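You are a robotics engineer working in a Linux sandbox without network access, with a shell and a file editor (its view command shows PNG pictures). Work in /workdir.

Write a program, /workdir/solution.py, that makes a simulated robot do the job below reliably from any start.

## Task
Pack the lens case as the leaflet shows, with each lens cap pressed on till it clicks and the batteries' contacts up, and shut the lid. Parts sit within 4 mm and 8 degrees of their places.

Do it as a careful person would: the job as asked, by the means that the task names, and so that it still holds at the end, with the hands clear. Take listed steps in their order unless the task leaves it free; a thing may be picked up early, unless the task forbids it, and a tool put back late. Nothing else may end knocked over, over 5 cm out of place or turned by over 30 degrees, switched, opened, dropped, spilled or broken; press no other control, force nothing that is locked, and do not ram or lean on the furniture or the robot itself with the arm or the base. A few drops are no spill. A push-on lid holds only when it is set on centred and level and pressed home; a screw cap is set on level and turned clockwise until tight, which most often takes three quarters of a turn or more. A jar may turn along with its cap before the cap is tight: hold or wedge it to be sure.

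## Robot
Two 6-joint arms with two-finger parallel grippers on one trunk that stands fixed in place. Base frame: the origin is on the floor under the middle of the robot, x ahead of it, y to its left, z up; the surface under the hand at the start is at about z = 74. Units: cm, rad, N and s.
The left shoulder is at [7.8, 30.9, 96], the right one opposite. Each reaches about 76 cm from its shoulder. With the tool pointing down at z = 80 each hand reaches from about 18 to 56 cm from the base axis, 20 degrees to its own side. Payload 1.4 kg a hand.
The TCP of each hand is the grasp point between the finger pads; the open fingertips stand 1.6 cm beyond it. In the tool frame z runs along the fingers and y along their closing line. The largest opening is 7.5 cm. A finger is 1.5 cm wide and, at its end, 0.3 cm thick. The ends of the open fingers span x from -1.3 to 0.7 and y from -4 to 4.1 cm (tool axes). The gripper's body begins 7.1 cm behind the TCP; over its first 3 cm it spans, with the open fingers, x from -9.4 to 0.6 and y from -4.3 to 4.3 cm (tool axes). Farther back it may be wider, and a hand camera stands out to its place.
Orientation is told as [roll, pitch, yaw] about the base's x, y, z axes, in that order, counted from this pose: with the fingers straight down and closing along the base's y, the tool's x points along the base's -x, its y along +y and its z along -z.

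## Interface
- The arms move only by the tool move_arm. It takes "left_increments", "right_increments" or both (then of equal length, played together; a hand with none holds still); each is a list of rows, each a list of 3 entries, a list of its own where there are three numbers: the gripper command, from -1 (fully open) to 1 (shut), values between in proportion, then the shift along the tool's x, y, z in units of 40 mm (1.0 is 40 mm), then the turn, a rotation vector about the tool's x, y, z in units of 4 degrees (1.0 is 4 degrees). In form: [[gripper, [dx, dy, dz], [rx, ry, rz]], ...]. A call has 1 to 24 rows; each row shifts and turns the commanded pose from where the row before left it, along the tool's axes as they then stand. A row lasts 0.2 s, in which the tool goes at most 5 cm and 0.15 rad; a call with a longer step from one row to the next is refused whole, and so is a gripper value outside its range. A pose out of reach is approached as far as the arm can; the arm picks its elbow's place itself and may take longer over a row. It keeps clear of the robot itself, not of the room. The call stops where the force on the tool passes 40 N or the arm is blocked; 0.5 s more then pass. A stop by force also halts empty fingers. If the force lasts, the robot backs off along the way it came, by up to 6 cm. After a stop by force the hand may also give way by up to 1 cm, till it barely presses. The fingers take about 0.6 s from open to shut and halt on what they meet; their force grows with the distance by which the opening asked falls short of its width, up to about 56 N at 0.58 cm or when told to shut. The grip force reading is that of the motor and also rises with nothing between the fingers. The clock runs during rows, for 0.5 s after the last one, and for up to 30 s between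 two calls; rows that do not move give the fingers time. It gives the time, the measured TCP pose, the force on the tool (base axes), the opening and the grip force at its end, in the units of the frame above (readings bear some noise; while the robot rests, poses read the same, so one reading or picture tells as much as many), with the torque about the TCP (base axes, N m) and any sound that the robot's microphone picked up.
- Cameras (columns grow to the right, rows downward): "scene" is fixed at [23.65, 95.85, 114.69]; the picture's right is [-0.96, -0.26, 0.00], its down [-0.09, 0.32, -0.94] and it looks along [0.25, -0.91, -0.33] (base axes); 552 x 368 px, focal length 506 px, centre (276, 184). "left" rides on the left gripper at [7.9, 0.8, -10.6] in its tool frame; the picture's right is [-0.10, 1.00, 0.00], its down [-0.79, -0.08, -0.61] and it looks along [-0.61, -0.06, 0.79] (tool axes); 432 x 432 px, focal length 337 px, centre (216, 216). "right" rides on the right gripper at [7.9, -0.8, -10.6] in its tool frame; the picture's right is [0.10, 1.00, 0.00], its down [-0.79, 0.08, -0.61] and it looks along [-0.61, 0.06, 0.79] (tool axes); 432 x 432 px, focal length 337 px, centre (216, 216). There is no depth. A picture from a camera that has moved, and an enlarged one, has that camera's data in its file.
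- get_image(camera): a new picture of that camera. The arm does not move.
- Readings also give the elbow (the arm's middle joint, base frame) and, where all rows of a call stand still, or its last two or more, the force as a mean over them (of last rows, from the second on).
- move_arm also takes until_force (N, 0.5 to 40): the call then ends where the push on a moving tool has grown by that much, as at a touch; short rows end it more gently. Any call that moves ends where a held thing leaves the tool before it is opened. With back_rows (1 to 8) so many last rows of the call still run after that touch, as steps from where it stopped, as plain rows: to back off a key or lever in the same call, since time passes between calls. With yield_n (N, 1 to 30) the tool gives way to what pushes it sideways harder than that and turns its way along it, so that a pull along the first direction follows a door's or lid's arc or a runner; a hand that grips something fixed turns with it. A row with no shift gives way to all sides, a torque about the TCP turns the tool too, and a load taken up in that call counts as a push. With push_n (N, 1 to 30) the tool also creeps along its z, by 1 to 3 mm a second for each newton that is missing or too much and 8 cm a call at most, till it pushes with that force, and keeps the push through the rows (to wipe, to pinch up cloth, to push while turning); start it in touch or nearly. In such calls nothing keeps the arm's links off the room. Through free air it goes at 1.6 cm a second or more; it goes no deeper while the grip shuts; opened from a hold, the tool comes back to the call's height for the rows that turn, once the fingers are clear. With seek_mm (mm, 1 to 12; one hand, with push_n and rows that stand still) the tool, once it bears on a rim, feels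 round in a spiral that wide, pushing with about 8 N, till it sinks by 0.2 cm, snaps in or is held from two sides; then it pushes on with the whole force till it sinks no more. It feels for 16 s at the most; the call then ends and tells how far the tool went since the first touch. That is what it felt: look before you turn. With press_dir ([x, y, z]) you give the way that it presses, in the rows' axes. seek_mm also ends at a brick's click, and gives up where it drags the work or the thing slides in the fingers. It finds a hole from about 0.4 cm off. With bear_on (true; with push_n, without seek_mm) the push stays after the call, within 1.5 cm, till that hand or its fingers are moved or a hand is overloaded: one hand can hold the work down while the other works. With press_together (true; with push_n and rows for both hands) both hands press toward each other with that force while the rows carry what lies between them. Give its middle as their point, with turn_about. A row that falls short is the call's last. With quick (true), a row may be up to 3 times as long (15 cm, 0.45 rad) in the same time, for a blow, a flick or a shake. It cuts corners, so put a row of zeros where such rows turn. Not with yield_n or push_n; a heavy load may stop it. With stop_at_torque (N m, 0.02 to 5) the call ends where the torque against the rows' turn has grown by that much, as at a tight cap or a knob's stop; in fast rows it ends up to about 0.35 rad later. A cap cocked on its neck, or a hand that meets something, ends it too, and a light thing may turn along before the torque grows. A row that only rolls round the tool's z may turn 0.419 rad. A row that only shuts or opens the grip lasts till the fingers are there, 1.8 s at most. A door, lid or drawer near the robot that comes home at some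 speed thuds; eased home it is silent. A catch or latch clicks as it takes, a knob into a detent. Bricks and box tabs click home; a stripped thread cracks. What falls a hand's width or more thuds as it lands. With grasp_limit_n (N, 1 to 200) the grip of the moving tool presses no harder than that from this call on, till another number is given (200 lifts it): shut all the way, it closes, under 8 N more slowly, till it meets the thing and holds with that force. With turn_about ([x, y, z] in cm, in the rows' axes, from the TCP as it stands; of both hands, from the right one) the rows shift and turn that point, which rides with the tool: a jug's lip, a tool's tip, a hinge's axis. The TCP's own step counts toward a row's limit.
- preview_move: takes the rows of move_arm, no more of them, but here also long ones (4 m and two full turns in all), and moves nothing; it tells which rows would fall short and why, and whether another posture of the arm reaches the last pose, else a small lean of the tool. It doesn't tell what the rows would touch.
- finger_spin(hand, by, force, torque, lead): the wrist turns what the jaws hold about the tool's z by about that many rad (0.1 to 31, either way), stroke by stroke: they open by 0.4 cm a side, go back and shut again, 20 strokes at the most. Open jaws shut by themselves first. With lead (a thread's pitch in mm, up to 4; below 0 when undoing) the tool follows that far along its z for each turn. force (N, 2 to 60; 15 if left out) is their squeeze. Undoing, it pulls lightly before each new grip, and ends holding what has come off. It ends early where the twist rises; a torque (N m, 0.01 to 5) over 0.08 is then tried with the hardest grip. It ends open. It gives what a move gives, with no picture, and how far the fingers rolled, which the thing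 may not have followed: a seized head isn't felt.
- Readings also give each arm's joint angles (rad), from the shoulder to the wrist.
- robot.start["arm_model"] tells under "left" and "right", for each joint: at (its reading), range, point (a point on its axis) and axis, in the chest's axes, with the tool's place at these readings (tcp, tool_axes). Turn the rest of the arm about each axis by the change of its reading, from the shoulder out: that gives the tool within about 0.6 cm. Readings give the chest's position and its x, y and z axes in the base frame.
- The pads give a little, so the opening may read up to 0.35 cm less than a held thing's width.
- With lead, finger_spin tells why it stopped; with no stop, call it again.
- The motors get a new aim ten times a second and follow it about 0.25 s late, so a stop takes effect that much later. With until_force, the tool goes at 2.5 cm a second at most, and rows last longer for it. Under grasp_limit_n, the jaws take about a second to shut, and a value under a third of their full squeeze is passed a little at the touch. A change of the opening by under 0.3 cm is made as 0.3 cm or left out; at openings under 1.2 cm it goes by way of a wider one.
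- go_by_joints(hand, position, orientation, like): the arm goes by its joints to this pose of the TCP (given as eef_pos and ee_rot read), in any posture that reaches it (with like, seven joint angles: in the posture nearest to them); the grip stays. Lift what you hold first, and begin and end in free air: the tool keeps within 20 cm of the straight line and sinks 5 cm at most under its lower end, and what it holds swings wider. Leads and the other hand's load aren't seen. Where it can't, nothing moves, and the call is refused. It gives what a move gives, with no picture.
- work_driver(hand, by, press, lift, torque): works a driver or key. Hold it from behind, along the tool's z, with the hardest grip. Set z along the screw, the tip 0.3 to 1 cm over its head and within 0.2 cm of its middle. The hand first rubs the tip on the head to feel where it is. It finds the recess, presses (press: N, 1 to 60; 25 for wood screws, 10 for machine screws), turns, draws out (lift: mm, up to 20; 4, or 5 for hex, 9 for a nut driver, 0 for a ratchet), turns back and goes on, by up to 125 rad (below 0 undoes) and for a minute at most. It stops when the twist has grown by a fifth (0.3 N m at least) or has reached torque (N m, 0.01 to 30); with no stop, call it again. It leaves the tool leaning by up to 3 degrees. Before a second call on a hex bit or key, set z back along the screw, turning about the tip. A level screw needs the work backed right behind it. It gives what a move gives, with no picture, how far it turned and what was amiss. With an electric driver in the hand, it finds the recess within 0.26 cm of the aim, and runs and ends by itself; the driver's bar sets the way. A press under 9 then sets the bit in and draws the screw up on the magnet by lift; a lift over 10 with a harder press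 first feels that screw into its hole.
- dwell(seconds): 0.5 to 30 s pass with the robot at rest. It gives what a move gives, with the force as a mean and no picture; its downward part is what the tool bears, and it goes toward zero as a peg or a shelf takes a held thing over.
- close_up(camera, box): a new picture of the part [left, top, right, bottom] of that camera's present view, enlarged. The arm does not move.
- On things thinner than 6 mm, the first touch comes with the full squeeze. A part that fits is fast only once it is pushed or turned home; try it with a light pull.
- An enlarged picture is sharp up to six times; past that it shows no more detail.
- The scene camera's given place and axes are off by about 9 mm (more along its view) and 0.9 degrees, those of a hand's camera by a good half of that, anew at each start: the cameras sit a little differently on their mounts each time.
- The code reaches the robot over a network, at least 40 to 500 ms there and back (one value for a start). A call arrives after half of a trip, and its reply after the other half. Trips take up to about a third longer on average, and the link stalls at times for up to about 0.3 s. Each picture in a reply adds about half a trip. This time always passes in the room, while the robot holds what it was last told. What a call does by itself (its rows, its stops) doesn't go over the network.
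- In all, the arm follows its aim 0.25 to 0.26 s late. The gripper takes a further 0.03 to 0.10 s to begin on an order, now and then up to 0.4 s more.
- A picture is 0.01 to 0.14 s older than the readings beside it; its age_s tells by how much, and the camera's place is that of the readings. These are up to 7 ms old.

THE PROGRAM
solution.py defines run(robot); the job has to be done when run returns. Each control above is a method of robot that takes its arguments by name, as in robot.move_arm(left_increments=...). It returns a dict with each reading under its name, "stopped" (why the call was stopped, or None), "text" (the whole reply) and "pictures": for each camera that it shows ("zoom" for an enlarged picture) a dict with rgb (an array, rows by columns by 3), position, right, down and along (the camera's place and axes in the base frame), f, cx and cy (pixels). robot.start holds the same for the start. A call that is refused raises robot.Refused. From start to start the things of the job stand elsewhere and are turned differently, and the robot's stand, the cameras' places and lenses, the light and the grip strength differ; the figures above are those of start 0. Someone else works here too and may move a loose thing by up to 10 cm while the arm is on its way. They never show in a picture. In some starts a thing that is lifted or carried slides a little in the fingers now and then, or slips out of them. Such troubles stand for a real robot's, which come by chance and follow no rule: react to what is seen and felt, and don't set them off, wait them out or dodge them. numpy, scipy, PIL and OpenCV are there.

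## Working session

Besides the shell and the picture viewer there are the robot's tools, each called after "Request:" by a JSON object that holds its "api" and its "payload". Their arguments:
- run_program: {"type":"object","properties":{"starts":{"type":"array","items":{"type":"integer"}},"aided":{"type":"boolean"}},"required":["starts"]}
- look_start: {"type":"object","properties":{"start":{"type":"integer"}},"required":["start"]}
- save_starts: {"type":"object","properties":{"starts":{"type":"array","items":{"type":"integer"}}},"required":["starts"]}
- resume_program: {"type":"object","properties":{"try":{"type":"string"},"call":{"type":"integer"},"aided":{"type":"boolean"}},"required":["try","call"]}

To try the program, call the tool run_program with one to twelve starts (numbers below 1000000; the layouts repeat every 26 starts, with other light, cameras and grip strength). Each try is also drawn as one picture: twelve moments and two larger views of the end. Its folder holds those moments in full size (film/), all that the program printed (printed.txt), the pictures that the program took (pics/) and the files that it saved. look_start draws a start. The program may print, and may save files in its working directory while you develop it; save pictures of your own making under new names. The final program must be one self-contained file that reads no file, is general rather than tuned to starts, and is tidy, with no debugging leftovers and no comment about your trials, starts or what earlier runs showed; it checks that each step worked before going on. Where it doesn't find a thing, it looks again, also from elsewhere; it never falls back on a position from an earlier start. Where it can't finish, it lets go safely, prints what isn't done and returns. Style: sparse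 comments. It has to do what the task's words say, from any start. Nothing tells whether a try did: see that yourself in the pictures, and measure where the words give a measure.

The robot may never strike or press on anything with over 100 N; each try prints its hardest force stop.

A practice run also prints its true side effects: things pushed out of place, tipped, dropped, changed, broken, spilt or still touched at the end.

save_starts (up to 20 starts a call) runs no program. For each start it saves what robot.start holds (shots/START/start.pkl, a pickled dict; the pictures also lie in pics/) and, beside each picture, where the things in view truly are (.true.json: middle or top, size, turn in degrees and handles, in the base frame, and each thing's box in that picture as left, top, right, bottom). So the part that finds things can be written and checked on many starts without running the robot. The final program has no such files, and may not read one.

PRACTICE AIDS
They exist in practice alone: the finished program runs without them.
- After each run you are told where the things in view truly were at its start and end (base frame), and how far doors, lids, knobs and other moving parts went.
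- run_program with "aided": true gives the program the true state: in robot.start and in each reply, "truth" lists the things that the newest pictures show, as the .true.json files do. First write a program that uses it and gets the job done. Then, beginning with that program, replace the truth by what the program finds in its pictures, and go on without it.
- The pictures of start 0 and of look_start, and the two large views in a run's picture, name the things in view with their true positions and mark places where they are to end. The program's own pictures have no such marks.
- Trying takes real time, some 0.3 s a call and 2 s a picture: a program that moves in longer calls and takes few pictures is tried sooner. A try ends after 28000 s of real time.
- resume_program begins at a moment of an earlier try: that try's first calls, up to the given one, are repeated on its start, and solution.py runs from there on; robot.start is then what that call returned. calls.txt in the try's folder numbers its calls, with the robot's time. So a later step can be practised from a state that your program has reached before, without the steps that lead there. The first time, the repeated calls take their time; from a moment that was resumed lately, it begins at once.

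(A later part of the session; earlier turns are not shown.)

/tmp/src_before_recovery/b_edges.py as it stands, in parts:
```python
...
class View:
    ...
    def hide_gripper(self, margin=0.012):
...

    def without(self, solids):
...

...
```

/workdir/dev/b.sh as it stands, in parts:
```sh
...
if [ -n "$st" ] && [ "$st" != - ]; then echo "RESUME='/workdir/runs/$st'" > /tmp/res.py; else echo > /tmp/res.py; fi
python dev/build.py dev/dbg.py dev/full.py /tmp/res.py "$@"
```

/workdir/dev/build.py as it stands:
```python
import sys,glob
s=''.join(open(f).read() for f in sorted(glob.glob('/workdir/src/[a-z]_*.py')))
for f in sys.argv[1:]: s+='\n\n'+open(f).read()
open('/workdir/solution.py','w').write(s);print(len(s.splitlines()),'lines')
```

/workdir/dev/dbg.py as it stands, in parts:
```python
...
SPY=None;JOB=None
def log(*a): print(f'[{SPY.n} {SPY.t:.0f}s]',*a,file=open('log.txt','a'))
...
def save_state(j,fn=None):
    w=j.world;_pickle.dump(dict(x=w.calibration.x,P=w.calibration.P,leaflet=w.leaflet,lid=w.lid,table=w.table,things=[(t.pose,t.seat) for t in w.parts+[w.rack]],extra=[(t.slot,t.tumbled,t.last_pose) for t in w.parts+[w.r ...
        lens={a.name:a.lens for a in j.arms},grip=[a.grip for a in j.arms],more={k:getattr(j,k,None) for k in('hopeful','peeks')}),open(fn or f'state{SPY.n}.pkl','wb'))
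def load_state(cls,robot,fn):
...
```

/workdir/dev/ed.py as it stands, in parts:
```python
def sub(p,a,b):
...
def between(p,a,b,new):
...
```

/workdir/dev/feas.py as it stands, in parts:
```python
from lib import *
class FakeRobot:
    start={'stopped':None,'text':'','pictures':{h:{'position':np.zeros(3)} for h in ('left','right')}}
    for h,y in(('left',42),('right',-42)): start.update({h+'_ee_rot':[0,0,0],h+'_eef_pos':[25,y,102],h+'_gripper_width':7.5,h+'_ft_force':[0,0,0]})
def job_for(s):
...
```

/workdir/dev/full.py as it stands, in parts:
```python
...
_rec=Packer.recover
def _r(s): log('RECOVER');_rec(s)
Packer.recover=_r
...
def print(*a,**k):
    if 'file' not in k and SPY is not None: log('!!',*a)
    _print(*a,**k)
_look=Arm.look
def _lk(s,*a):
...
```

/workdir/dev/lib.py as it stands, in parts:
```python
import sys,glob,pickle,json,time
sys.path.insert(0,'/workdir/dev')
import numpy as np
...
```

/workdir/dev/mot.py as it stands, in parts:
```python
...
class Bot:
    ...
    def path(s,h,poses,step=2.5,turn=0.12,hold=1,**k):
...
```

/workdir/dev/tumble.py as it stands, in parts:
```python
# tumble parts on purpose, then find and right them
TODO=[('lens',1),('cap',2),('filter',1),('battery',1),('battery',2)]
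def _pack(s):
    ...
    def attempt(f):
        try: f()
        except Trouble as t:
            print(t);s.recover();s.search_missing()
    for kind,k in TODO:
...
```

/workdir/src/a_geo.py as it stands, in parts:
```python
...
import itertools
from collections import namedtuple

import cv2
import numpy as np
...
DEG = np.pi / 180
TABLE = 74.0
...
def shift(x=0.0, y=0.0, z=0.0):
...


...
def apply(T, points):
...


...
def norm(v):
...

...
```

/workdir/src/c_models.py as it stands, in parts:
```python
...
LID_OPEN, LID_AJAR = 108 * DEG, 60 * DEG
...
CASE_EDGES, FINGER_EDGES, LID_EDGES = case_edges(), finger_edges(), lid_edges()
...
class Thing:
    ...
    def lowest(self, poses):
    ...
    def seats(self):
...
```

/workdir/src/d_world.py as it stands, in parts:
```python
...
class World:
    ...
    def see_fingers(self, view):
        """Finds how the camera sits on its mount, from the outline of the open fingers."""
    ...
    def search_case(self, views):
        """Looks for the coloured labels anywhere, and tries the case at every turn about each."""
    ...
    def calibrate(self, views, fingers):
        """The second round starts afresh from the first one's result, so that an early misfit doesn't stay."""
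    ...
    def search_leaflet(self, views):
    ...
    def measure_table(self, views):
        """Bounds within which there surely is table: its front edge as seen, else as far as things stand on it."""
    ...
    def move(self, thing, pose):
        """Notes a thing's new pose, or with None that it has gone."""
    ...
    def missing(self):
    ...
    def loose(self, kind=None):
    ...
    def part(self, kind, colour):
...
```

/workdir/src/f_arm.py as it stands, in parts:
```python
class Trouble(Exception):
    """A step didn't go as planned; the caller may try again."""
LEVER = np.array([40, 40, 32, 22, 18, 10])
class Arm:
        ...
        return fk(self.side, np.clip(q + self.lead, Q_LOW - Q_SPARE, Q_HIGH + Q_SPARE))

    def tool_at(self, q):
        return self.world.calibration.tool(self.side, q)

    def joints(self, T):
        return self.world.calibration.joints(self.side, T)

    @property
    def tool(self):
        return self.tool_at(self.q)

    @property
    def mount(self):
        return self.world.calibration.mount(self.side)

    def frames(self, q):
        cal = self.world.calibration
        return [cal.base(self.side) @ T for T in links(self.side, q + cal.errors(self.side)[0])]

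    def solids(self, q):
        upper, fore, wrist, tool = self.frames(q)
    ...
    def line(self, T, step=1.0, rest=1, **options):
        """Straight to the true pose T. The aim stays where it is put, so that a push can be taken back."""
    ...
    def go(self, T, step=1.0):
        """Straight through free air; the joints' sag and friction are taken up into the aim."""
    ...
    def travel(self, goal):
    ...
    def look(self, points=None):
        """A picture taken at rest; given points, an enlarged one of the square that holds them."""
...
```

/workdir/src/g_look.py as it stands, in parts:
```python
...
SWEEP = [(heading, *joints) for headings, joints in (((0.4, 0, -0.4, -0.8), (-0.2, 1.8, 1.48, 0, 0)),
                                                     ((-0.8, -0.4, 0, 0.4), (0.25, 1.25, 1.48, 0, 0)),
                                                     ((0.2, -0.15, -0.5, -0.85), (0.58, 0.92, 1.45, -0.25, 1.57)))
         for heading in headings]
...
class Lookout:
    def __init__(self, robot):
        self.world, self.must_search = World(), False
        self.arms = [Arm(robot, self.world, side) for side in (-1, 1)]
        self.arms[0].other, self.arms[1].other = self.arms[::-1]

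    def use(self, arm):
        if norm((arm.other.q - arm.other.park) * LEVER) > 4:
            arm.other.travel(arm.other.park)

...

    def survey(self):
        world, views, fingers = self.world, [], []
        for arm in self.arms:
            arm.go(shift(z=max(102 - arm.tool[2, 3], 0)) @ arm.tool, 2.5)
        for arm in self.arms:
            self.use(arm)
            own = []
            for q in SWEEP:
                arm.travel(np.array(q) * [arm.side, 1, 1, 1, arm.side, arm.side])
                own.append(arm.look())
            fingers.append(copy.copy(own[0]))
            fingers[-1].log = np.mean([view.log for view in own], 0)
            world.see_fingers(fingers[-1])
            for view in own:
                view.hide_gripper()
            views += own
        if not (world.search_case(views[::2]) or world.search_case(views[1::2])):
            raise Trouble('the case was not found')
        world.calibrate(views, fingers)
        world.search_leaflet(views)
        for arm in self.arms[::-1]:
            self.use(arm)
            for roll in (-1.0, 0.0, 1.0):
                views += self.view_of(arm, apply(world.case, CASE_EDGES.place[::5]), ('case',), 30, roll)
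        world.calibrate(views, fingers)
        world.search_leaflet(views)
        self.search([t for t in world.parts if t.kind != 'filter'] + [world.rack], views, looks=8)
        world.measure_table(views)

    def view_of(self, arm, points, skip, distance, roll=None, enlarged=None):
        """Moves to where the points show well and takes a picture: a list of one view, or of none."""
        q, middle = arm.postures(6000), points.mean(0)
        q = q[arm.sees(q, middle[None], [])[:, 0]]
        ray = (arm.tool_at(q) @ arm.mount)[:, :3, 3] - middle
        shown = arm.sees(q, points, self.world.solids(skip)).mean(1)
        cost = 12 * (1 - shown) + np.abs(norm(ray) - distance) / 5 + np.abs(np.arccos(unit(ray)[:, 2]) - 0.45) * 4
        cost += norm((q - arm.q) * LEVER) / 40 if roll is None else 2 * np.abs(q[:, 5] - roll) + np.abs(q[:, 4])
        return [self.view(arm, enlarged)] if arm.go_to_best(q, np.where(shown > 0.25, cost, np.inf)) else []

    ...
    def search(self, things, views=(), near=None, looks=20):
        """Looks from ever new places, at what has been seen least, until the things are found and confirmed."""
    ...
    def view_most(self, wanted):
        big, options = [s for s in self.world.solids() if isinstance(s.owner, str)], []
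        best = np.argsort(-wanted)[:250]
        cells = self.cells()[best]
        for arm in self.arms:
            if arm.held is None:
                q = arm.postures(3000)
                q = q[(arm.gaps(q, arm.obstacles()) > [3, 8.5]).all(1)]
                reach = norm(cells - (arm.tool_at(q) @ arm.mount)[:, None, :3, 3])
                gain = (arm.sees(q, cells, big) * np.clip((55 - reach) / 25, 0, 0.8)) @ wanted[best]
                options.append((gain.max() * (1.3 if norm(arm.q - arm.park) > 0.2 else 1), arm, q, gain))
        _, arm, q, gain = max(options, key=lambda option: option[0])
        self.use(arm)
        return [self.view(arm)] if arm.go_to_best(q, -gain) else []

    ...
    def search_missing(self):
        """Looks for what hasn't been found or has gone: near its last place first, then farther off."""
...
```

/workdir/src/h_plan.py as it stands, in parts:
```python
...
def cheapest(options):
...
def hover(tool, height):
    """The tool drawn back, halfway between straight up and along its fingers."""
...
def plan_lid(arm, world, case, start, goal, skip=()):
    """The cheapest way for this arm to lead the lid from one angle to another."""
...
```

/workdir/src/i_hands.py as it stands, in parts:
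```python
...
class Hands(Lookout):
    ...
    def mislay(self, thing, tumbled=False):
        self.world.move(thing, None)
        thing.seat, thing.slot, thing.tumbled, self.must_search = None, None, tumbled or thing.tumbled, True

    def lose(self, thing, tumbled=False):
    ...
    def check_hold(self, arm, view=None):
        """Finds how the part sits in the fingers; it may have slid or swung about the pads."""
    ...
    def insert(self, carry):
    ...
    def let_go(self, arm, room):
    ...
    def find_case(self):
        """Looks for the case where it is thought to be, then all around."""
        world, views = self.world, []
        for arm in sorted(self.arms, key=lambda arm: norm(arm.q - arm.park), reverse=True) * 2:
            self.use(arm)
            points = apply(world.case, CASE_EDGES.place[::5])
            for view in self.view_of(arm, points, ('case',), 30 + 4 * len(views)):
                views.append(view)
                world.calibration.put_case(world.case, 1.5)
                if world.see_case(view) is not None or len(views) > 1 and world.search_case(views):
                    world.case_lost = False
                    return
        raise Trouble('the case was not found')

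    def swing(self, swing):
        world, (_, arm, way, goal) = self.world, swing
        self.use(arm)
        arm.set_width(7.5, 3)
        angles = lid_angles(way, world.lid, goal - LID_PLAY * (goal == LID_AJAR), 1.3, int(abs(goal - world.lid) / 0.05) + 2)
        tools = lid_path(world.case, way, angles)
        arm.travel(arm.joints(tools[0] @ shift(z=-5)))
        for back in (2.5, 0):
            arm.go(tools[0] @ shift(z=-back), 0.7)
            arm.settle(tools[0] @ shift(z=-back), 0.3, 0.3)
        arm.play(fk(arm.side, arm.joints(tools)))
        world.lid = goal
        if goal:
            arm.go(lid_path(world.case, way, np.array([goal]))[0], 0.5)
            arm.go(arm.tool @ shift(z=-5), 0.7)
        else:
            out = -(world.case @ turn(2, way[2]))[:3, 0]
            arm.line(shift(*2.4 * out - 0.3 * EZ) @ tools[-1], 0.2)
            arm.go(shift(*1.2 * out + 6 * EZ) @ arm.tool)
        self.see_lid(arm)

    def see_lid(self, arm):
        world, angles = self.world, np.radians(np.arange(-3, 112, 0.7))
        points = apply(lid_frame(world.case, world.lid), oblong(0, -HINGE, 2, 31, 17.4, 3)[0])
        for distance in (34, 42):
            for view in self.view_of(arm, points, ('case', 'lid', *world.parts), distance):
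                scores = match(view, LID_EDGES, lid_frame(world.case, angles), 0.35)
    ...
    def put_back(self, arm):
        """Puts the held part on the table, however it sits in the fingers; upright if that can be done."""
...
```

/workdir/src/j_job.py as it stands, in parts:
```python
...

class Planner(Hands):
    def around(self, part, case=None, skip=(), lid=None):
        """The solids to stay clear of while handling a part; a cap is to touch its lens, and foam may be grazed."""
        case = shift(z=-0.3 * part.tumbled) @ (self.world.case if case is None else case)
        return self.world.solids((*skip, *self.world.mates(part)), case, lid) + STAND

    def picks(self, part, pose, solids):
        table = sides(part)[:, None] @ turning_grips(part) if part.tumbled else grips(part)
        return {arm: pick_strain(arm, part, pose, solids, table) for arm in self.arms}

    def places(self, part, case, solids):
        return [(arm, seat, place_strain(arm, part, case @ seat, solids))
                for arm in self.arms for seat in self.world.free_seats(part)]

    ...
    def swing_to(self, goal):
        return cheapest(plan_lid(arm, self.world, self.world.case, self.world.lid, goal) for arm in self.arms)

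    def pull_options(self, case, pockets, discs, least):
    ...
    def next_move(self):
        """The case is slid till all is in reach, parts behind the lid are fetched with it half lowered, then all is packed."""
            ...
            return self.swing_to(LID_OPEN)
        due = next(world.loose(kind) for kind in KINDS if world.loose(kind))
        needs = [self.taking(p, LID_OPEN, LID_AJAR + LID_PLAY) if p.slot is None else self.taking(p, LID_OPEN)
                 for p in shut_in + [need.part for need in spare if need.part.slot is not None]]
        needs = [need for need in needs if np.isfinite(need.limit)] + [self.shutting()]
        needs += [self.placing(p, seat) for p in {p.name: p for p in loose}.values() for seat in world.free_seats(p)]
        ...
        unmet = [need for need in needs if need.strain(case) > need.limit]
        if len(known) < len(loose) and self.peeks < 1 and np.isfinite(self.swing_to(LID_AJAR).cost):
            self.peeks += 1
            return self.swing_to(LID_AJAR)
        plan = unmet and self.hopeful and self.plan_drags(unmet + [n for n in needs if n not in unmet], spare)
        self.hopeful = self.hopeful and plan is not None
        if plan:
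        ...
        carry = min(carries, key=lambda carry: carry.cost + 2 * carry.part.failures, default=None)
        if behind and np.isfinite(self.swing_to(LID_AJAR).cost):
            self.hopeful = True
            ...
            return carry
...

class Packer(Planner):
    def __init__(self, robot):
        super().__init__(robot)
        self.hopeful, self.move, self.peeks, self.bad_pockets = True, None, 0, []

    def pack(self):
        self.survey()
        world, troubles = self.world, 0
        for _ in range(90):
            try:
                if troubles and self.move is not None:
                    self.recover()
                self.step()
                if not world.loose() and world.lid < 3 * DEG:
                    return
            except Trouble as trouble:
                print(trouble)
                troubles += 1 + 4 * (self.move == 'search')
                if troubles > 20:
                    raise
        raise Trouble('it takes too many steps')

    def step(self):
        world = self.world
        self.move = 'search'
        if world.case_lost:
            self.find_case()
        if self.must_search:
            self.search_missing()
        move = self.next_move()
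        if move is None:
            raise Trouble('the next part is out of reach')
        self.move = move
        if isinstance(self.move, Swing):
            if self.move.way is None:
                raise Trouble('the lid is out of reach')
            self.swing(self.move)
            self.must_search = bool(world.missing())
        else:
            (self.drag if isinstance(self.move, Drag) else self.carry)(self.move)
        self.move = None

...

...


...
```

```bash
cd /workdir; cat > /tmp/e.py <<'E'
import sys;sys.path.insert(0,'/workdir/dev')
from ed import *
between('src/j_job.py','class Packer(Planner):',None,'''class Packer(Planner):
    def __init__(self, robot):
        super().__init__(robot)
        self.move, self.troubled = None, False
        self.setbacks = Trouble, robot.Refused, ValueError, np.linalg.LinAlgError

    def pack(self):
        self.survey()
        patience = 25
        for _ in range(100):
            try:
                self.step()
            except self.setbacks as trouble:
                print(trouble)
                self.note_failure()
                patience -= 4 if self.move is None else 1
            if patience < 0 or not self.world.loose() and self.world.lid == 0:
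                return

    def step(self):
        world, self.move = self.world, None
        for arm in self.arms if self.troubled else ():
            self.recover(arm)
        self.troubled = False
        if world.case_lost:
            self.find_case()
        if self.must_search:
            self.search_missing()
        self.move = self.next_move()
        if self.move is None:
            raise Trouble('the next step is out of reach')
        {Carry: self.carry, Drag: self.drag, Swing: self.swing}[type(self.move)](self.move)

    def note_failure(self):
        self.troubled = True
        if isinstance(self.move, Carry):
            self.move.part.failures += 1
        if isinstance(self.move, Drag):
            self.bad_pockets.append(tuple(self.move.pocket))

    def recover(self, arm):
        """Takes back any push, gets the hand clear, and stands a part that it still holds on the table."""
        if arm.parked:
            return
        if arm.held is not None and arm.held.kind == 'cap' and 'snap' in arm.heard:
            arm.held.seat = arm.held.seats()[0]
            self.let_go(arm, 1.0)
        if arm.dropped:
            arm.held.pose = arm.tool @ arm.hold
            self.mislay(arm.held, tumbled=True)
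            arm.held = None
        arm.line(arm.tool, 0.6)
        if arm.tool[2, 3] < TABLE + 12:
            arm.go(shift(z=3) @ arm.tool, 0.6)
            arm.go(hover(arm.tool, max(TABLE + 12 - arm.tool[2, 3], 0.0)))
        if arm.held is not None:
            self.check_hold(arm)
            self.put_back(arm)

    def withdraw(self, arm):
        """Parks the arm. A part for which no place is found is lowered onto what is below it."""
        with suppress(*self.setbacks):
            if self.troubled:
                self.recover(arm)
        with suppress(*self.setbacks):
            if arm.held is not None:
                arm.line(shift(z=TABLE - arm.held.lowest(arm.tool @ arm.hold)) @ arm.tool, 0.4, until_force=8)
                self.let_go(arm, 2.0)
                arm.go(hover(arm.tool, 8.0))
            arm.travel(arm.park)

    def undone(self):
        return [f'pack the {part.name}' for part in self.world.loose()] + ['shut the lid'] * bool(self.world.lid)


def run(robot):
    packer = Packer(robot)
    try:
        packer.pack()
    except packer.setbacks as trouble:
        print(trouble)
    for arm in sorted(packer.arms, key=lambda arm: arm.parked):
        packer.withdraw(arm)
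    print('Not done: ' + ', '.join(packer.undone()) if packer.undone() else 'The case is packed and shut.')
''')
sub('src/a_geo.py','from collections import namedtuple\n','from collections import namedtuple\nfrom contextlib import suppress\n')
sub('src/f_arm.py','''    @property
    def dropped(self):''','''    @property
    def parked(self):
        return norm((self.q - self.park) * LEVER) < 4

    @property
    def dropped(self):''')
sub('src/g_look.py','''        if norm((arm.other.q - arm.other.park) * LEVER) > 4:
''','''        if not arm.other.parked:
''')
sub('src/g_look.py',"(1.3 if norm(arm.q - arm.park) > 0.2 else 1)","(1 if arm.parked else 1.3)")
sub('src/g_look.py',"        self.world, self.must_search = World(), False\n","        self.world, self.must_search, self.peeked = World(), False, False\n")
between('src/g_look.py','    def survey(self):','    def view_of(','''    def sweep(self, arm, offset):
        """Pictures of the table from well above it, and one that shows how the camera sits against the fingers."""
        self.use(arm)
        views = []
        for q in SWEEP:
            arm.travel((q + offset * np.array([1, 0, 0, 0, 0, 2])) * [arm.side, 1, 1, 1, arm.side, arm.side])
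            views.append(arm.look())
        blend = copy.copy(views[0])
        blend.log = np.mean([view.log for view in views], 0)
        fingers = copy.deepcopy(next(([view.log] for view in [blend] + views if self.world.see_fingers(view)), []))
        for view in views:
            view.hide_gripper()
        return views, fingers

    def survey(self):
        pass

''')
between('src/g_look.py','    def sweep(self, arm, offset):','    def view_of(','''    def sweep(self, arm, offset):
        """Pictures of the table from well above it, and those that show how the camera sits against the fingers."""
        self.use(arm)
        views = []
        for q in SWEEP:
            arm.travel((q + offset * np.array([1, 0, 0, 0, 0, 2])) * [arm.side, 1, 1, 1, arm.side, arm.side])
            views.append(arm.look())
        blend = copy.copy(views[0])
        blend.log = np.mean([view.log for view in views], 0)
        fingers = next(([view.without([])] for view in [blend] + views if self.world.see_fingers(view)), [])
        for view in views:
            view.hide_gripper()
        return views, fingers

    def survey(self):
        world, views, fingers = self.world, [], []
        for arm in self.arms:
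            arm.go(shift(z=max(102 - arm.tool[2, 3], 0)) @ arm.tool, 2.5)
        for offset in (0, -0.2):
            for arm in self.arms:
                table, own = self.sweep(arm, offset)
                views, fingers = table + views, own + fingers
            if world.search_case(views[::2]) or world.search_case(views[1::2]):
                break
        else:
            raise Trouble('the case was not found')
        world.calibrate(views, fingers)
        world.search_leaflet(views)
        for arm in self.arms[::-1]:
            self.use(arm)
            for y in (10, 35) if world.leaflet is None else ():
                views += self.view_of(arm, np.array([[68, y * arm.side, TABLE + 7]]), (), 45)
                world.search_leaflet(views)
            for roll in (-1.0, 0.0, 1.0):
                views += self.view_of(arm, apply(world.case, CASE_EDGES.place[::5]), ('case',), 30, roll)
        world.calibrate(views, fingers)
        world.search_leaflet(views)
        self.search([t for t in world.parts if t.kind != 'filter'] + [world.rack], views, looks=8)
        world.measure_table(views)

''')
sub('src/i_hands.py',"        thing.seat, thing.slot, thing.tumbled, self.must_search = None, None, tumbled or thing.tumbled, True\n",
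"        thing.seat, thing.slot, thing.tumbled = None, None, tumbled or thing.tumbled\n        self.must_search, self.peeked = True, False\n")
sub('src/i_hands.py',"sorted(self.arms, key=lambda arm: norm(arm.q - arm.park), reverse=True) * 2","sorted(self.arms, key=lambda arm: arm.parked) * 2")
sub('src/i_hands.py','''        self.see_lid(arm)

''','''        self.see_lid(arm)
        self.must_search = bool(world.missing())
        if abs(world.lid - goal) > (15 * DEG if goal else 0):
            world.case_lost = True
            raise Trouble('the lid has not followed the hand')

''')
sub('src/j_job.py','''        if len(known) < len(loose) and self.peeks < 1 and np.isfinite(self.swing_to(LID_AJAR).cost):
            self.peeks += 1
            return self.swing_to(LID_AJAR)
''','''        if len(known) < len(loose) and not self.peeked and self.swing_to(LID_AJAR):
            self.peeked = True
            return self.swing_to(LID_AJAR)
''')
sub('src/j_job.py',"if behind and np.isfinite(self.swing_to(LID_AJAR).cost):","if behind and self.swing_to(LID_AJAR):")
sub('src/j_job.py','''        return cheapest(plan_lid(arm, self.world, self.world.case, self.world.lid, goal) for arm in self.arms)
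''','''        swing = cheapest(plan_lid(arm, self.world, self.world.case, self.world.lid, goal) for arm in self.arms)
        return swing if np.isfinite(swing.cost) else None
''')
sub('src/j_job.py','''class Planner(Hands):
''','''class Planner(Hands):
    def __init__(self, robot):
        super().__init__(robot)
        self.hopeful, self.bad_pockets = True, []

''')
sub('dev/full.py',"def _r(s): log('RECOVER');_rec(s)","def _r(s,a):\n    if not a.parked: log('RECOVER')\n    _rec(s,a)")
sub('dev/full.py',"""    if 'file' not in k and SPY is not None: log('!!',*a)
""","""    if 'file' not in k and SPY is not None: log('!!',*a)
    if a and isinstance(a[0],Exception) and not isinstance(a[0],Trouble): log('!! BUG',_tb.format_exc())
""")
sub('dev/tumble.py',"print(t);s.recover();s.search_missing()","print(t);[s.recover(a) for a in s.arms];s.search_missing()")
sub('dev/tumble.py',"TODO=[('lens',1),('cap',2),('filter',1),('battery',1),('battery',2)]","TODO=[('cap',2),('filter',1),('battery',1),('battery',2)]")
sub('dev/dbg.py',"for k in('hopeful','peeks')","for k in('hopeful','peeked')")
sub('dev/feas.py',"class FakeRobot:\n","class FakeRobot:\n    Refused=KeyboardInterrupt\n")
E
python /tmp/e.py; grep -n "recover\|peeks" dev/*.py | grep -v "^dev/t[0-9]*.py" | cut -c1-160; cd dev; python sim.py 0 17; cd ..; bash dev/b.sh - dev/tumble.py
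```

```text
dev/full.py:44:_rec=Packer.recover
dev/full.py:48:Packer.recover=_r
dev/tumble.py:9:            print(t);[s.recover(a) for a in s.arms];s.search_missing()
0 DRAG(r p10,-4 3) LID60:0.8 *yC16r *gL24l LID108:0.8 yL0l:1.1 rL0l:1.2 gL16l:1.2 wL24l:1.8 gC0r:1.2 yC0r:1.3 rC8r:2.5 wC16r:2.5 bF8l:1.4 gF8l:1.4 oF48l:6.2 B0r:1.3 B0r:1.3 LID0:1.2 | moved [-1.  2.] -6 t14
17 DRAG(l p-11,4 5) LID60:0.8 *gL0l LID108:0.8 yL0l:0.9 gL8l:0.9 wL16l:1.1 rL16l:1.5 rC0r:1.8 yC16r:2.3 *gC0r gC0l:1.8 *wC0r wC8l:1.6 bF16l:1.6 gF16l:1.7 oF8l:3.6 B24r:2.1 B40r:4.0 LID0:1.0 | moved [-5. -1.] 4 t17
2639 lines
```

Request:
{"api": "run_program", "payload": {"starts": [2], "aided": true}}

```text
start 2: the program ran to its end; ended at 1109 s after 394 calls; force stops 0; side effects: none; picture: runs/039_start2/film.png
truly, at the start (base frame, cm): lens case middle [48.7, -11.7, 75.9], turned 176.0 degrees; red-ringed lens middle [33.0, 31.8, 76.4], turned 22.0 degrees; yellow-ringed lens middle [29.7, 12.4, 76.6], turned -156.0 degrees; green-ringed lens middle [55.4, 29.8, 76.7], turned 2.0 degrees; white-ringed lens middle [34.4, 22.9, 76.9], turned 96.0 degrees; orange filter middle [48.3, 8.8, 77.1], turned -117.0 degrees; blue filter middle [52.1, 16.3, 77.1], turned -117.0 degrees; grey filter middle [50.2, 12.5, 77.1], turned -117.0 degrees; camera battery middle [24.5, -41.6, 76.6], turned 176.0 degrees; camera battery middle [59.6, -36.2, 76.6], turned -167.0 degrees; red lens cap middle [39.3, -45.2, 74.7], turned 126.0 degrees; yellow lens cap middle [34.3, -31.8, 74.7], turned -74.0 degrees; green lens cap middle [27.4, -15.0, 74.7], turned -113.0 degrees; white lens cap middle [48.7, -39.2, 74.7], turned 67.0 degrees; lens case lid middle [47.5, -27.6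, 85.5], turned to 108.0 degrees (shut 0.0, open 108.0); filter rack middle [50.2, 12.5, 75.0], turned -117.0 degrees
truly, at the end (base frame, cm): lens case middle [48.7, -11.7, 75.9], turned 176.0 degrees; red-ringed lens middle [33.0, 31.8, 76.4], turned 22.0 degrees; yellow-ringed lens middle [29.7, 12.4, 76.6], turned -156.0 degrees; green-ringed lens middle [55.4, 29.8, 76.7], turned 2.0 degrees; white-ringed lens middle [34.4, 22.9, 76.9], turned 96.0 degrees; orange filter middle [40.7, 31.1, 76.5], turned -76.0 degrees; blue filter middle [52.1, 16.3, 77.1], turned -117.0 degrees; grey filter middle [50.2, 12.5, 77.1], turned -117.0 degrees; camera battery middle [39.6, 3.5, 75.9], turned 169.0 degrees; camera battery middle [59.6, -36.2, 76.6], turned -167.0 degrees; red lens cap middle [34.4, -41.2, 74.7], turned 1.0 degrees; yellow lens cap middle [34.3, -31.8, 74.7], turned -74.0 degrees; green lens cap middle [27.4, -15.0, 74.7], turned -113.0 degrees; white lens cap middle [48.7, -39.2, 74.7], turned 67.0 degrees; lens case lid middle [47.5, -27.6, 85.5], turned to 108.0 degrees (shut 0.0, open 108.0)
truly, parts that move: lens case lid turns from 0 (shut) to 108 (open) degrees: 108 at the start, 108 to 108 on the way, 108 at the end
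the red cap is not where it was thought to be
the orange filter is not where it was thought to be
the orange filter has moved
the battery is not where it was thought to be
the battery is not where it was thought to be
Not done: pack the red lens, pack the yellow lens, pack the green lens, pack the white lens, pack the red cap, pack the yellow cap, pack the green cap, pack the white cap, pack the orange filter, pack the blue filter, pack the grey filter, pack the battery, pack the battery, shut the lid
```

```bash
cd /workdir; sed -n '3,200p' runs/039*/log.txt | grep -v "  hold " | cut -c1-215
```

```text
  0.08 -0.45  0.15]
[67 98s] === TUMBLE red cap 2
[67 98s] MOVE red cap right tilt 35 55 lean 0 90 cost 15.8 from [ 39.16 -45.32] err 0.39 aside [34.69  3.14]
[71 132s]   refitT (1.0, 48, ([39.1, -45.3, 75.1], 0)) was ([39.2, -45.3, 74.7], 0) TRUE [([38.8, -45.2, 74.7], 0)]
[87 162s]   refitT None was ([34.6, 2.7, 76.8], 90) TRUE [([32.7, -0.3, 74.7], 180)]
[87 162s] !! the red cap is not where it was thought to be
[87 162s] RECOVER
[90 167s]   search True [('red cap', 'none')] leaflet True
[92 169s]   sightings red cap [([32.7, -0.3, 74.7], 0), ([32.3, -0.5, 75.4], 180)] TRUE [([32.7, -0.3, 74.7], 180)]
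[96 180s]   totals [np.float64(0.48)]
[96 180s]   make_out True ([32.4, -0.5, 74.7], 180) tumbled True TRUE [([32.7, -0.3, 74.7], 180)]
[96 180s]   search True [] leaflet True
[96 180s] === FIND [([32.7, -0.3, 74.7], 180)]
[96 180s]   search True [('red cap', 'none')] leaflet True
[98 184s]   sightings red cap [([32.5, -0.7, 74.8], 0), ([32.0, -0.6, 75.5], 0)] TRUE [([32.7, -0.3, 74.7], 180)]
[102 196s]   totals [np.float64(0.87)]
[102 196s]   make_out True ([32.7, -0.4, 74.8], 179) tumbled True TRUE [([32.7, -0.3, 74.7], 180)]
[102 196s]   search True [] leaflet True
[102 196s] MOVE red cap left tilt 50 40 lean 179 90 cost 13.8 from [32.67 -0.36] err 0.09 aside [40.52 18.96]
[106 210s]   refitT (0.69, 70, ([32.5, -0.3, 74.9], 179)) was ([32.7, -0.4, 74.8], 179) TRUE [([32.7, -0.3, 74.7], 180)]
[122 239s]   refitT (0.85, 84, ([40.1, 18.5, 76.6], 90)) was ([40.4, 18.4, 76.8], 90) TRUE [([40.6, 18.6, 76.8], 90)]
[122 239s] MOVE red cap right tilt 55 35 lean 90 0 cost 4.8 from [40.43 19.11] err 0.57 aside [ 34.13 -41.26]
[127 254s]   refitT (0.9, 56, ([40.4, 18.7, 76.9], 90)) was ([40.1, 18.5, 76.8], 90) TRUE [([40.6, 18.6, 76.8], 90)]
[144 290s]   refit red cap m0.98 s1.00 moved [-0.04  0.07  0.12]
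[144 290s] === RESULT False [([33.9, -41.2, 74.7], 0)]
[144 290s] === TUMBLE orange filter 1
[144 290s] MOVE orange filter left tilt 5 5 lean 0 0 cost 1.2 from [48.2   8.84] err 0.14 aside [41.14 15.13]
[148 307s]   refit rack m0.77 s0.92 moved [-0.09 -0.19 -0.05]
[167 333s]   refit orange filter m0.81 s0.86 moved [ 0.03  0.08 -0.05]
[167 333s] MOVE orange filter left tilt 0 0 lean 0 0 cost 0.8 from [41.23 15.18] err 0.11 aside [42.03 28.98]
[170 354s]   refitT None was ([41.2, 15.2, 76.5], 0) TRUE [([41.3, 15.1, 76.5], 0)]
[170 354s] !! the orange filter is not where it was thought to be
[170 354s] RECOVER
[173 357s]   search True [('orange filter', 'none')] leaflet True
[175 360s]   sightings orange filter [([41.3, 15.6, 75.1], 90)] TRUE [([41.3, 15.1, 76.5], 0)]
[179 374s]   totals [np.float64(-0.05)]
[179 374s]   make_out False ([41.3, 15.6, 75.1], 90) tumbled True TRUE [([41.3, 15.1, 76.5], 0)]
[181 379s]   sightings orange filter [([40.1, 13.5, 76.0], 80)] TRUE [([41.3, 15.1, 76.5], 0)]
[185 397s]   totals [np.float64(0.16)]
[185 397s]   make_out True ([40.1, 15.2, 76.5], 0) tumbled False TRUE [([41.3, 15.1, 76.5], 0)]
[185 397s]   search True [('orange filter', 1.24)] leaflet True
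[185 397s] MOVE orange filter left tilt 0 0 lean 0 0 cost 0.8 from [40.11 15.24] err 1.24 aside [42.47 32.11]
[188 415s]   refitT (0.91, 53, ([41.1, 15.2, 76.6], 0)) was ([40.1, 15.2, 76.5], 0) TRUE [([41.3, 15.1, 76.5], 0)]
[188 415s] !! the orange filter has moved
[188 415s] RECOVER
[191 420s]   search True [] leaflet True
[191 420s]   search True [] leaflet True
[191 420s] MOVE orange filter left tilt 0 0 lean 0 0 cost 0.8 from [41.14 15.23] err 0.22 aside [40.52 31.16]
[194 433s]   refitT (0.89, 59, ([41.2, 15.3, 76.5], 0)) was ([41.1, 15.2, 76.5], 0) TRUE [([41.3, 15.1, 76.5], 0)]
[209 457s]   refit orange filter m0.77 s0.99 moved [-0.06 -0.02  0.01]
[209 457s] === FIND [([40.8, 31.1, 76.5], 0)]
[209 457s]   search True [('orange filter', 'none')] leaflet True
[211 460s]   sightings orange filter [([40.6, 32.3, 75.3], 50), ([36.5, 32.9, 74.6], 167)] TRUE [([40.8, 31.1, 76.5], 0)]
[215 474s]   totals [np.float64(0.02)]
[215 474s]   make_out False ([40.6, 32.3, 75.3], 50) tumbled True TRUE [([40.8, 31.1, 76.5], 0)]
[219 484s]   totals [np.float64(0.18)]
[219 484s]   make_out False ([36.5, 32.9, 74.6], 167) tumbled True TRUE [([40.8, 31.1, 76.5], 0)]
[221 489s]   sightings orange filter [([42.4, 33.4, 74.6], 56)] TRUE [([40.8, 31.1, 76.5], 0)]
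[225 507s]   totals [np.float64(-0.03)]
[225 507s]   make_out False ([42.4, 33.4, 74.6], 56) tumbled True TRUE [([40.8, 31.1, 76.5], 0)]
[227 511s]   sightings orange filter [([42.7, 31.4, 75.6], 46)] TRUE [([40.8, 31.1, 76.5], 0)]
[231 526s]   totals [np.float64(0.13)]
[231 526s]   make_out False ([42.7, 31.4, 75.6], 46) tumbled True TRUE [([40.8, 31.1, 76.5], 0)]
[234 534s]   sightings orange filter [] TRUE [([40.8, 31.1, 76.5], 0)]
[234 534s]   search True [('orange filter', 'none')] leaflet True
[236 547s]   sightings orange filter [([42.8, 28.5, 75.8], 90), ([47.1, 27.4, 75.0], 11), ([50.0, 21.9, 75.3], 79)] TRUE [([40.8, 31.1, 76.5], 0)]
[240 574s]   totals [np.float64(0.03)]
[240 574s]   make_out False ([42.8, 28.5, 75.8], 90) tumbled True TRUE [([40.8, 31.1, 76.5], 0)]
[244 586s]   totals [np.float64(0.0)]
[244 586s]   make_out False ([47.1, 27.4, 75.0], 11) tumbled True TRUE [([40.8, 31.1, 76.5], 0)]
[248 597s]   totals [np.float64(0.01)]
[248 597s]   make_out False ([50.0, 21.9, 75.3], 79) tumbled True TRUE [([40.8, 31.1, 76.5], 0)]
[250 602s]   sightings orange filter [] TRUE [([40.8, 31.1, 76.5], 0)]
[252 622s]   sightings orange filter [] TRUE [([40.8, 31.1, 76.5], 0)]
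[254 638s]   sightings orange filter [([40.9, 28.1, 75.1], 87)] TRUE [([40.8, 31.1, 76.5], 0)]
[259 661s]   totals [np.float64(0.04)]
[259 661s]   make_out False ([40.9, 28.1, 75.1], 87) tumbled True TRUE [([40.8, 31.1, 76.5], 0)]
[262 670s]   sightings orange filter [] TRUE [([40.8, 31.1, 76.5], 0)]
[264 685s]   sightings orange filter [] TRUE [([40.8, 31.1, 76.5], 0)]
[266 708s]   sightings orange filter [([41.8, 25.5, 75.2], 111)] TRUE [([40.8, 31.1, 76.5], 0)]
[272 734s]   totals [np.float64(-0.01)]
[272 734s]   make_out False ([41.8, 25.5, 75.2], 111) tumbled True TRUE [([40.8, 31.1, 76.5], 0)]
[274 742s]   sightings orange filter [([42.2, 36.9, 75.3], 71)] TRUE [([40.8, 31.1, 76.5], 0)]
[279 782s]   totals [np.float64(0.01)]
[279 782s]   make_out False ([42.2, 36.9, 75.3], 71) tumbled True TRUE [([40.8, 31.1, 76.5], 0)]
[279 782s] === RESULT True [([40.8, 31.1, 76.5], 0)]
[279 782s] === TUMBLE battery 1
[279 782s] MOVE battery right tilt 0 0 lean 0 0 cost 10.5 from [ 24.24 -41.71] err 0.29 aside [ 44.26 -45.93]
[283 798s]   refitT (0.62, 46, ([24.4, -42.0, 76.8], 0)) was ([24.2, -41.7, 76.6], 0) TRUE [([24.0, -41.5, 76.6], 0), ([59.1, -36.4, 76.6], 0)]
[297 822s]   refit battery m0.93 s0.99 moved [-0.13  0.02 -0.12]
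[297 822s] MOVE battery right tilt 55 35 lean 0 90 cost 5.1 from [ 44.05 -45.98] err 0.39 aside [ 44.22 -42.19]
[300 832s]   refitT None was ([44.1, -46.0, 76.6], 0) TRUE [([43.7, -45.9, 76.6], 0), ([59.1, -36.4, 76.6], 0)]
[300 832s] !! the battery is not where it was thought to be
[300 832s] RECOVER
[303 836s]   search True [('orange filter', 'none'), ('battery', 'none')] leaflet True
[306 845s]   sightings orange filter [([41.9, 33.5, 75.5], 125), ([44.4, 36.7, 75.5], 64)] TRUE [([40.8, 31.1, 76.5], 0)]
[312 868s]   totals [np.float64(0.0)]
[312 868s]   make_out False ([41.9, 33.5, 75.5], 125) tumbled True TRUE [([40.8, 31.1, 76.5], 0)]
[317 881s]   totals [np.float64(-0.0)]
[317 881s]   make_out False ([44.4, 36.7, 75.5], 64) tumbled True TRUE [([40.8, 31.1, 76.5], 0)]
[319 885s]   sightings orange filter [] TRUE [([40.8, 31.1, 76.5], 0)]
[321 897s]   sightings orange filter [([41.8, 30.1, 75.2], 152)] TRUE [([40.8, 31.1, 76.5], 0)]
[325 912s]   totals [np.float64(0.73)]
[325 912s]   make_out True ([40.9, 30.5, 75.5], 0) tumbled True TRUE [([40.8, 31.1, 76.5], 0)]
[328 922s]   sightings battery [([44.1, -45.9, 76.5], 0), ([44.5, -45.6, 75.0], 0), ([56.1, -48.4, 76.0], 141), ([51.3, -44.3, 75.8], 78)] TRUE [([43.7, -45.9, 76.6], 0), ([59.1, -36.4, 76.6], 0)]
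[332 935s]   totals [np.float64(0.59)]
[332 935s]   make_out True ([44.2, -47.6, 76.6], 180) tumbled True TRUE [([43.7, -45.9, 76.6], 0), ([59.1, -36.4, 76.6], 0)]
[332 935s]   search True [('battery', 1.76)] leaflet True
[332 935s] MOVE battery right tilt 0 0 lean 180 180 cost 9.5 from [ 44.15 -47.57] err 1.76 aside [30.28  1.75]
[335 944s]   refitT (0.55, 31, ([44.3, -47.6, 76.6], 180)) was ([44.2, -47.6, 76.6], 180) TRUE [([43.7, -45.9, 76.6], 0), ([59.1, -36.4, 76.6], 0)]
[349 972s]   refitT (0.91, 51, ([29.7, 1.4, 76.5], 180)) was ([30.4, 2.0, 76.6], 180) TRUE [([29.8, 1.4, 76.6], 0), ([59.1, -36.4, 76.6], 0)]
[349 972s] MOVE battery left tilt 40 50 lean 180 90 cost 5.0 from [29.71  1.4 ] err 0.13 aside [36.12  4.48]
[353 986s]   refitT (1.0, 35, ([29.5, 1.4, 76.5], 180)) was ([29.7, 1.4, 76.6], 180) TRUE [([29.8, 1.4, 76.6], 0), ([59.1, -36.4, 76.6], 0)]
[368 1014s]   refitT None was ([39.4, 3.6, 75.9], 90) TRUE [([39.5, 3.5, 75.9], 90), ([59.1, -36.4, 76.6], 0)]
[368 1014s] !! the battery is not where it was thought to be
[368 1014s] RECOVER
[371 1019s]   search True [('battery', 'none')] leaflet True
[373 1023s]   sightings battery [([32.4, 1.0, 76.4], 118), ([37.9, 3.7, 75.5], 149), ([43.6, 3.9, 75.2], 145)] TRUE [([39.5, 3.5, 75.9], 90), ([59.1, -36.4, 76.6], 0)]
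[377 1039s]   totals [np.float64(0.51)]
[377 1039s]   make_out True ([32.2, 3.2, 76.3], 90) tumbled True TRUE [([39.5, 3.5, 75.9], 90), ([59.1, -36.4, 76.6], 0)]
[377 1039s]   search True [('battery', 7.52)] leaflet True
[377 1039s] === FIND [([39.5, 3.5, 75.9], 90), ([59.1, -36.4, 76.6], 0)]
[377 1039s]   search True [('battery', 'none')] leaflet True
[379 1043s]   sightings battery [([39.5, 1.6, 75.8], 131), ([26.7, -6.4, 75.8], 135), ([27.4, 4.3, 75.3], 98), ([46.2, 10.3, 75.3], 127)] TRUE [([39.5, 3.5, 75.9], 90), ([59.1, -36.4, 76.6], 0)]
[384 1064s]   totals [np.float64(0.56)]
[384 1064s]   make_out True ([37.5, 2.9, 74.1], 108) tumbled True TRUE [([39.5, 3.5, 75.9], 90), ([59.1, -36.4, 76.6], 0)]
[384 1064s]   search True [('battery', 0.72)] leaflet True
[384 1064s] INF
[384 1064s] === RESULT True [([39.5, 3.5, 75.9], 90), ([59.1, -36.4, 76.6], 0)]
[384 1064s] === TUMBLE battery 2
[384 1064s] INF
[384 1064s] === FIND [([39.5, 3.5, 75.9], 90), ([59.1, -36.4, 76.6], 0)]
[384 1064s]   search True [('battery', 'none'), ('battery', 0.72)] leaflet True
[387 1082s]   sightings battery [([59.8, -36.0, 76.5], 0), ([61.2, -35.4, 75.1], 180), ([64.8, -34.2, 75.6], 94)] TRUE [([39.5, 3.5, 75.9], 90), ([59.1, -36.4, 76.6], 0)]
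[392 1103s]   totals [np.float64(0.9)]
[392 1103s]   make_out True ([59.6, -36.3, 76.6], 0) tumbled False TRUE [([39.5, 3.5, 75.9], 90), ([59.1, -36.4, 76.6], 0)]
[392 1103s]   search True [('battery', 0.72)] leaflet True
[392 1103s] === RESULT False [([39.5, 3.5, 75.9], 90), ([59.1, -36.4, 76.6], 0)]
[394 1109s] !! Not done: pack the red lens, pack the yellow lens, pack the green lens, pack the white lens, pack the red cap, pack the yellow cap, pack the green cap, pack the white cap, pack the orange filter, pack
[394 1109s] END cpu 432
```

```bash
cd /workdir; cat dev/sh.py; ls runs/039*/dbg | tr '\n' ' '; python - <<'E'
import cv2,glob,numpy as np
def f(n): return cv2.imread(sorted(glob.glob(f'/workdir/runs/039_start2/dbg/{n:04d}*'))[0])
N=[170,175,211,223 if 0 else 227,300,332,368,373,377,379,384,325]
I=[cv2.resize(f(n),(400,400)) for n in N]
cv2.imwrite('/workdir/view/a.png',np.vstack([np.hstack(I[k:k+4]) for k in (0,4,8)]))
E
```

```text
import sys,glob,cv2,numpy as np
d=sys.argv[1];a,b=int(sys.argv[2]),int(sys.argv[3]);pat=sys.argv[4] if len(sys.argv)>4 else ''
F=[f for f in sorted(glob.glob(f'/workdir/runs/{d}/dbg/*{pat}*.jpg')) if a<=int(f.split('/')[-1][:4])<=b][:12]
I=[cv2.imread(f) for f in F];c=min(4,len(I));I+=[I[0]*0]*(-len(I)%c)
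cv2.imwrite('/workdir/view/a.png',np.vstack([np.hstack(I[i:i+c]) for i in range(0,len(I),c)]))
0071_refitT.jpg 0078_hold.jpg 0081_hold.jpg 0087_refitT.jpg 0092_fallen.jpg 0094_fallzoom.jpg 0096_fallzoom.jpg 0098_fallen.jpg 0100_fallzoom.jpg 0102_fallzoom.jpg 0106_refitT.jpg 0113_hold.jpg 0116_hold.jpg 0122_refitT.jpg 0127_refitT.jpg 0134_hold.jpg 0137_hold.jpg 0144_refit.jpg 0148_refit.jpg 0158_hold.jpg 0160_hold.jpg 0167_refit.jpg 0170_refitT.jpg 0175_fallen.jpg 0177_fallzoom.jpg 0179_fallzoom.jpg 0181_fallen.jpg 0183_fallzoom.jpg 0185_fallzoom.jpg 0188_refitT.jpg 0194_refitT.jpg 0201_hold.jpg 0203_hold.jpg 0209_refit.jpg 0211_fallen.jpg 0213_fallzoom.jpg 0215_fallzoom.jpg 0217_fallzoom.jpg 0219_fallzoom.jpg 0221_fallen.jpg 0223_fallzoom.jpg 0225_fallzoom.jpg 0227_fallen.jpg 0229_fallzoom.jpg 0231_fallzoom.jpg 0234_fallen.jpg 0236_fallen.jpg 0238_fallzoom.jpg 0240_fallzoom.jpg 0242_fallzoom.jpg 0244_fallzoom.jpg 0246_fallzoom.jpg 0248_fallzoom.jpg 0250_fallen.jpg 0252_fallen.jpg 0254_fallen.jpg 0257_fallzoom.jpg 0259_fallzoom.jpg 0262_fallen.jpg 0264_fallen.jpg 0266_fallen.jpg 0269_fallzoom.jpg 0272_fallzoom.jpg 0274_fallen.jpg 0276_fallzoom.jpg 0279_fallzoom.jpg 0283_refitT.jpg 0289_hold.jpg 0291_hold.jpg 0297_refit.jpg 0300_refitT.jpg 0306_fallen.jpg 0310_fallzoom.jpg 0312_fallzoom.jpg 0315_fallzoom.jpg 0317_fallzoom.jpg 0319_fallen.jpg 0321_fallen.jpg 0323_fallzoom.jpg 0325_fallzoom.jpg 0328_fallen.jpg 0330_fallzoom.jpg 0332_fallzoom.jpg 0335_refitT.jpg 0340_hold.jpg 0343_hold.jpg 0349_refitT.jpg 0353_refitT.jpg 0358_hold.jpg 0361_hold.jpg 0368_refitT.jpg 0373_fallen.jpg 0375_fallzoom.jpg 0377_fallzoom.jpg 0379_fallen.jpg 0381_fallzoom.jpg 0384_fallzoom.jpg 0387_fallen.jpg 0389_fallzoom.jpg 0392_fallzoom.jpg 
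```

View /workdir/view/a.png

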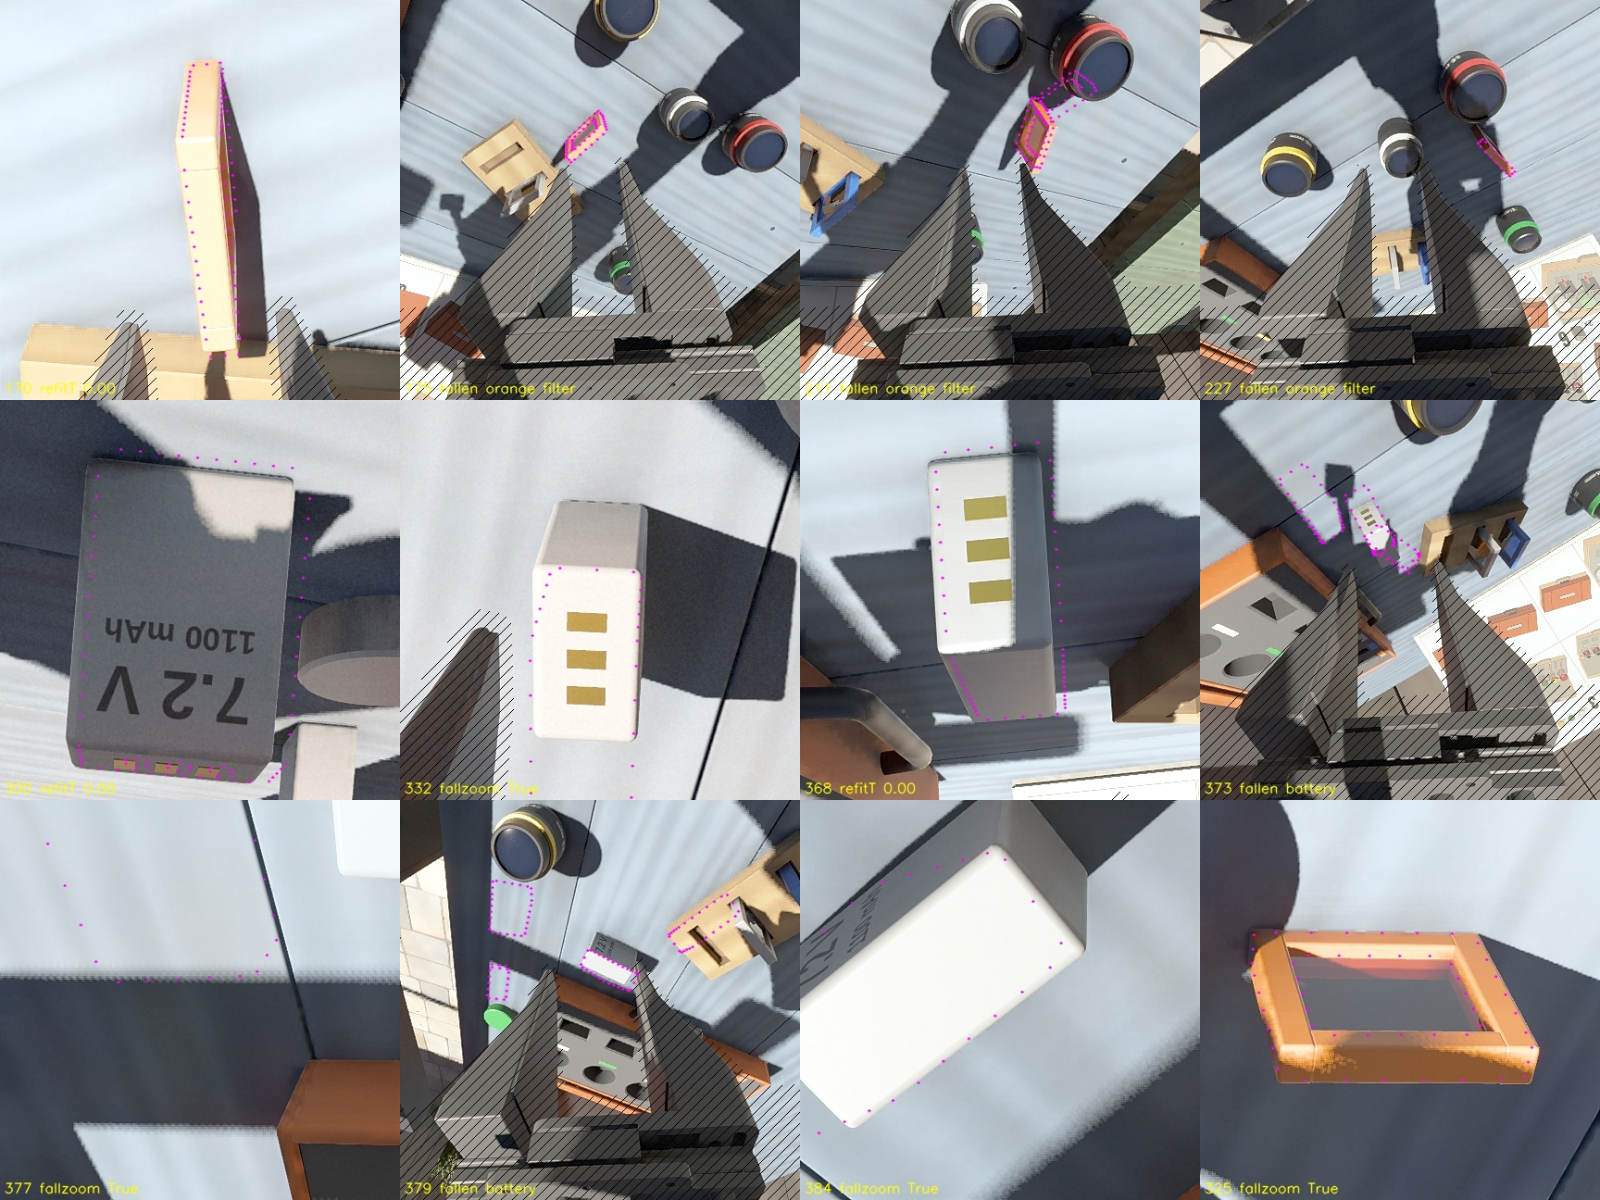

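```bash
cd /workdir; python dev/build.py
```

```text
2436 lines
```

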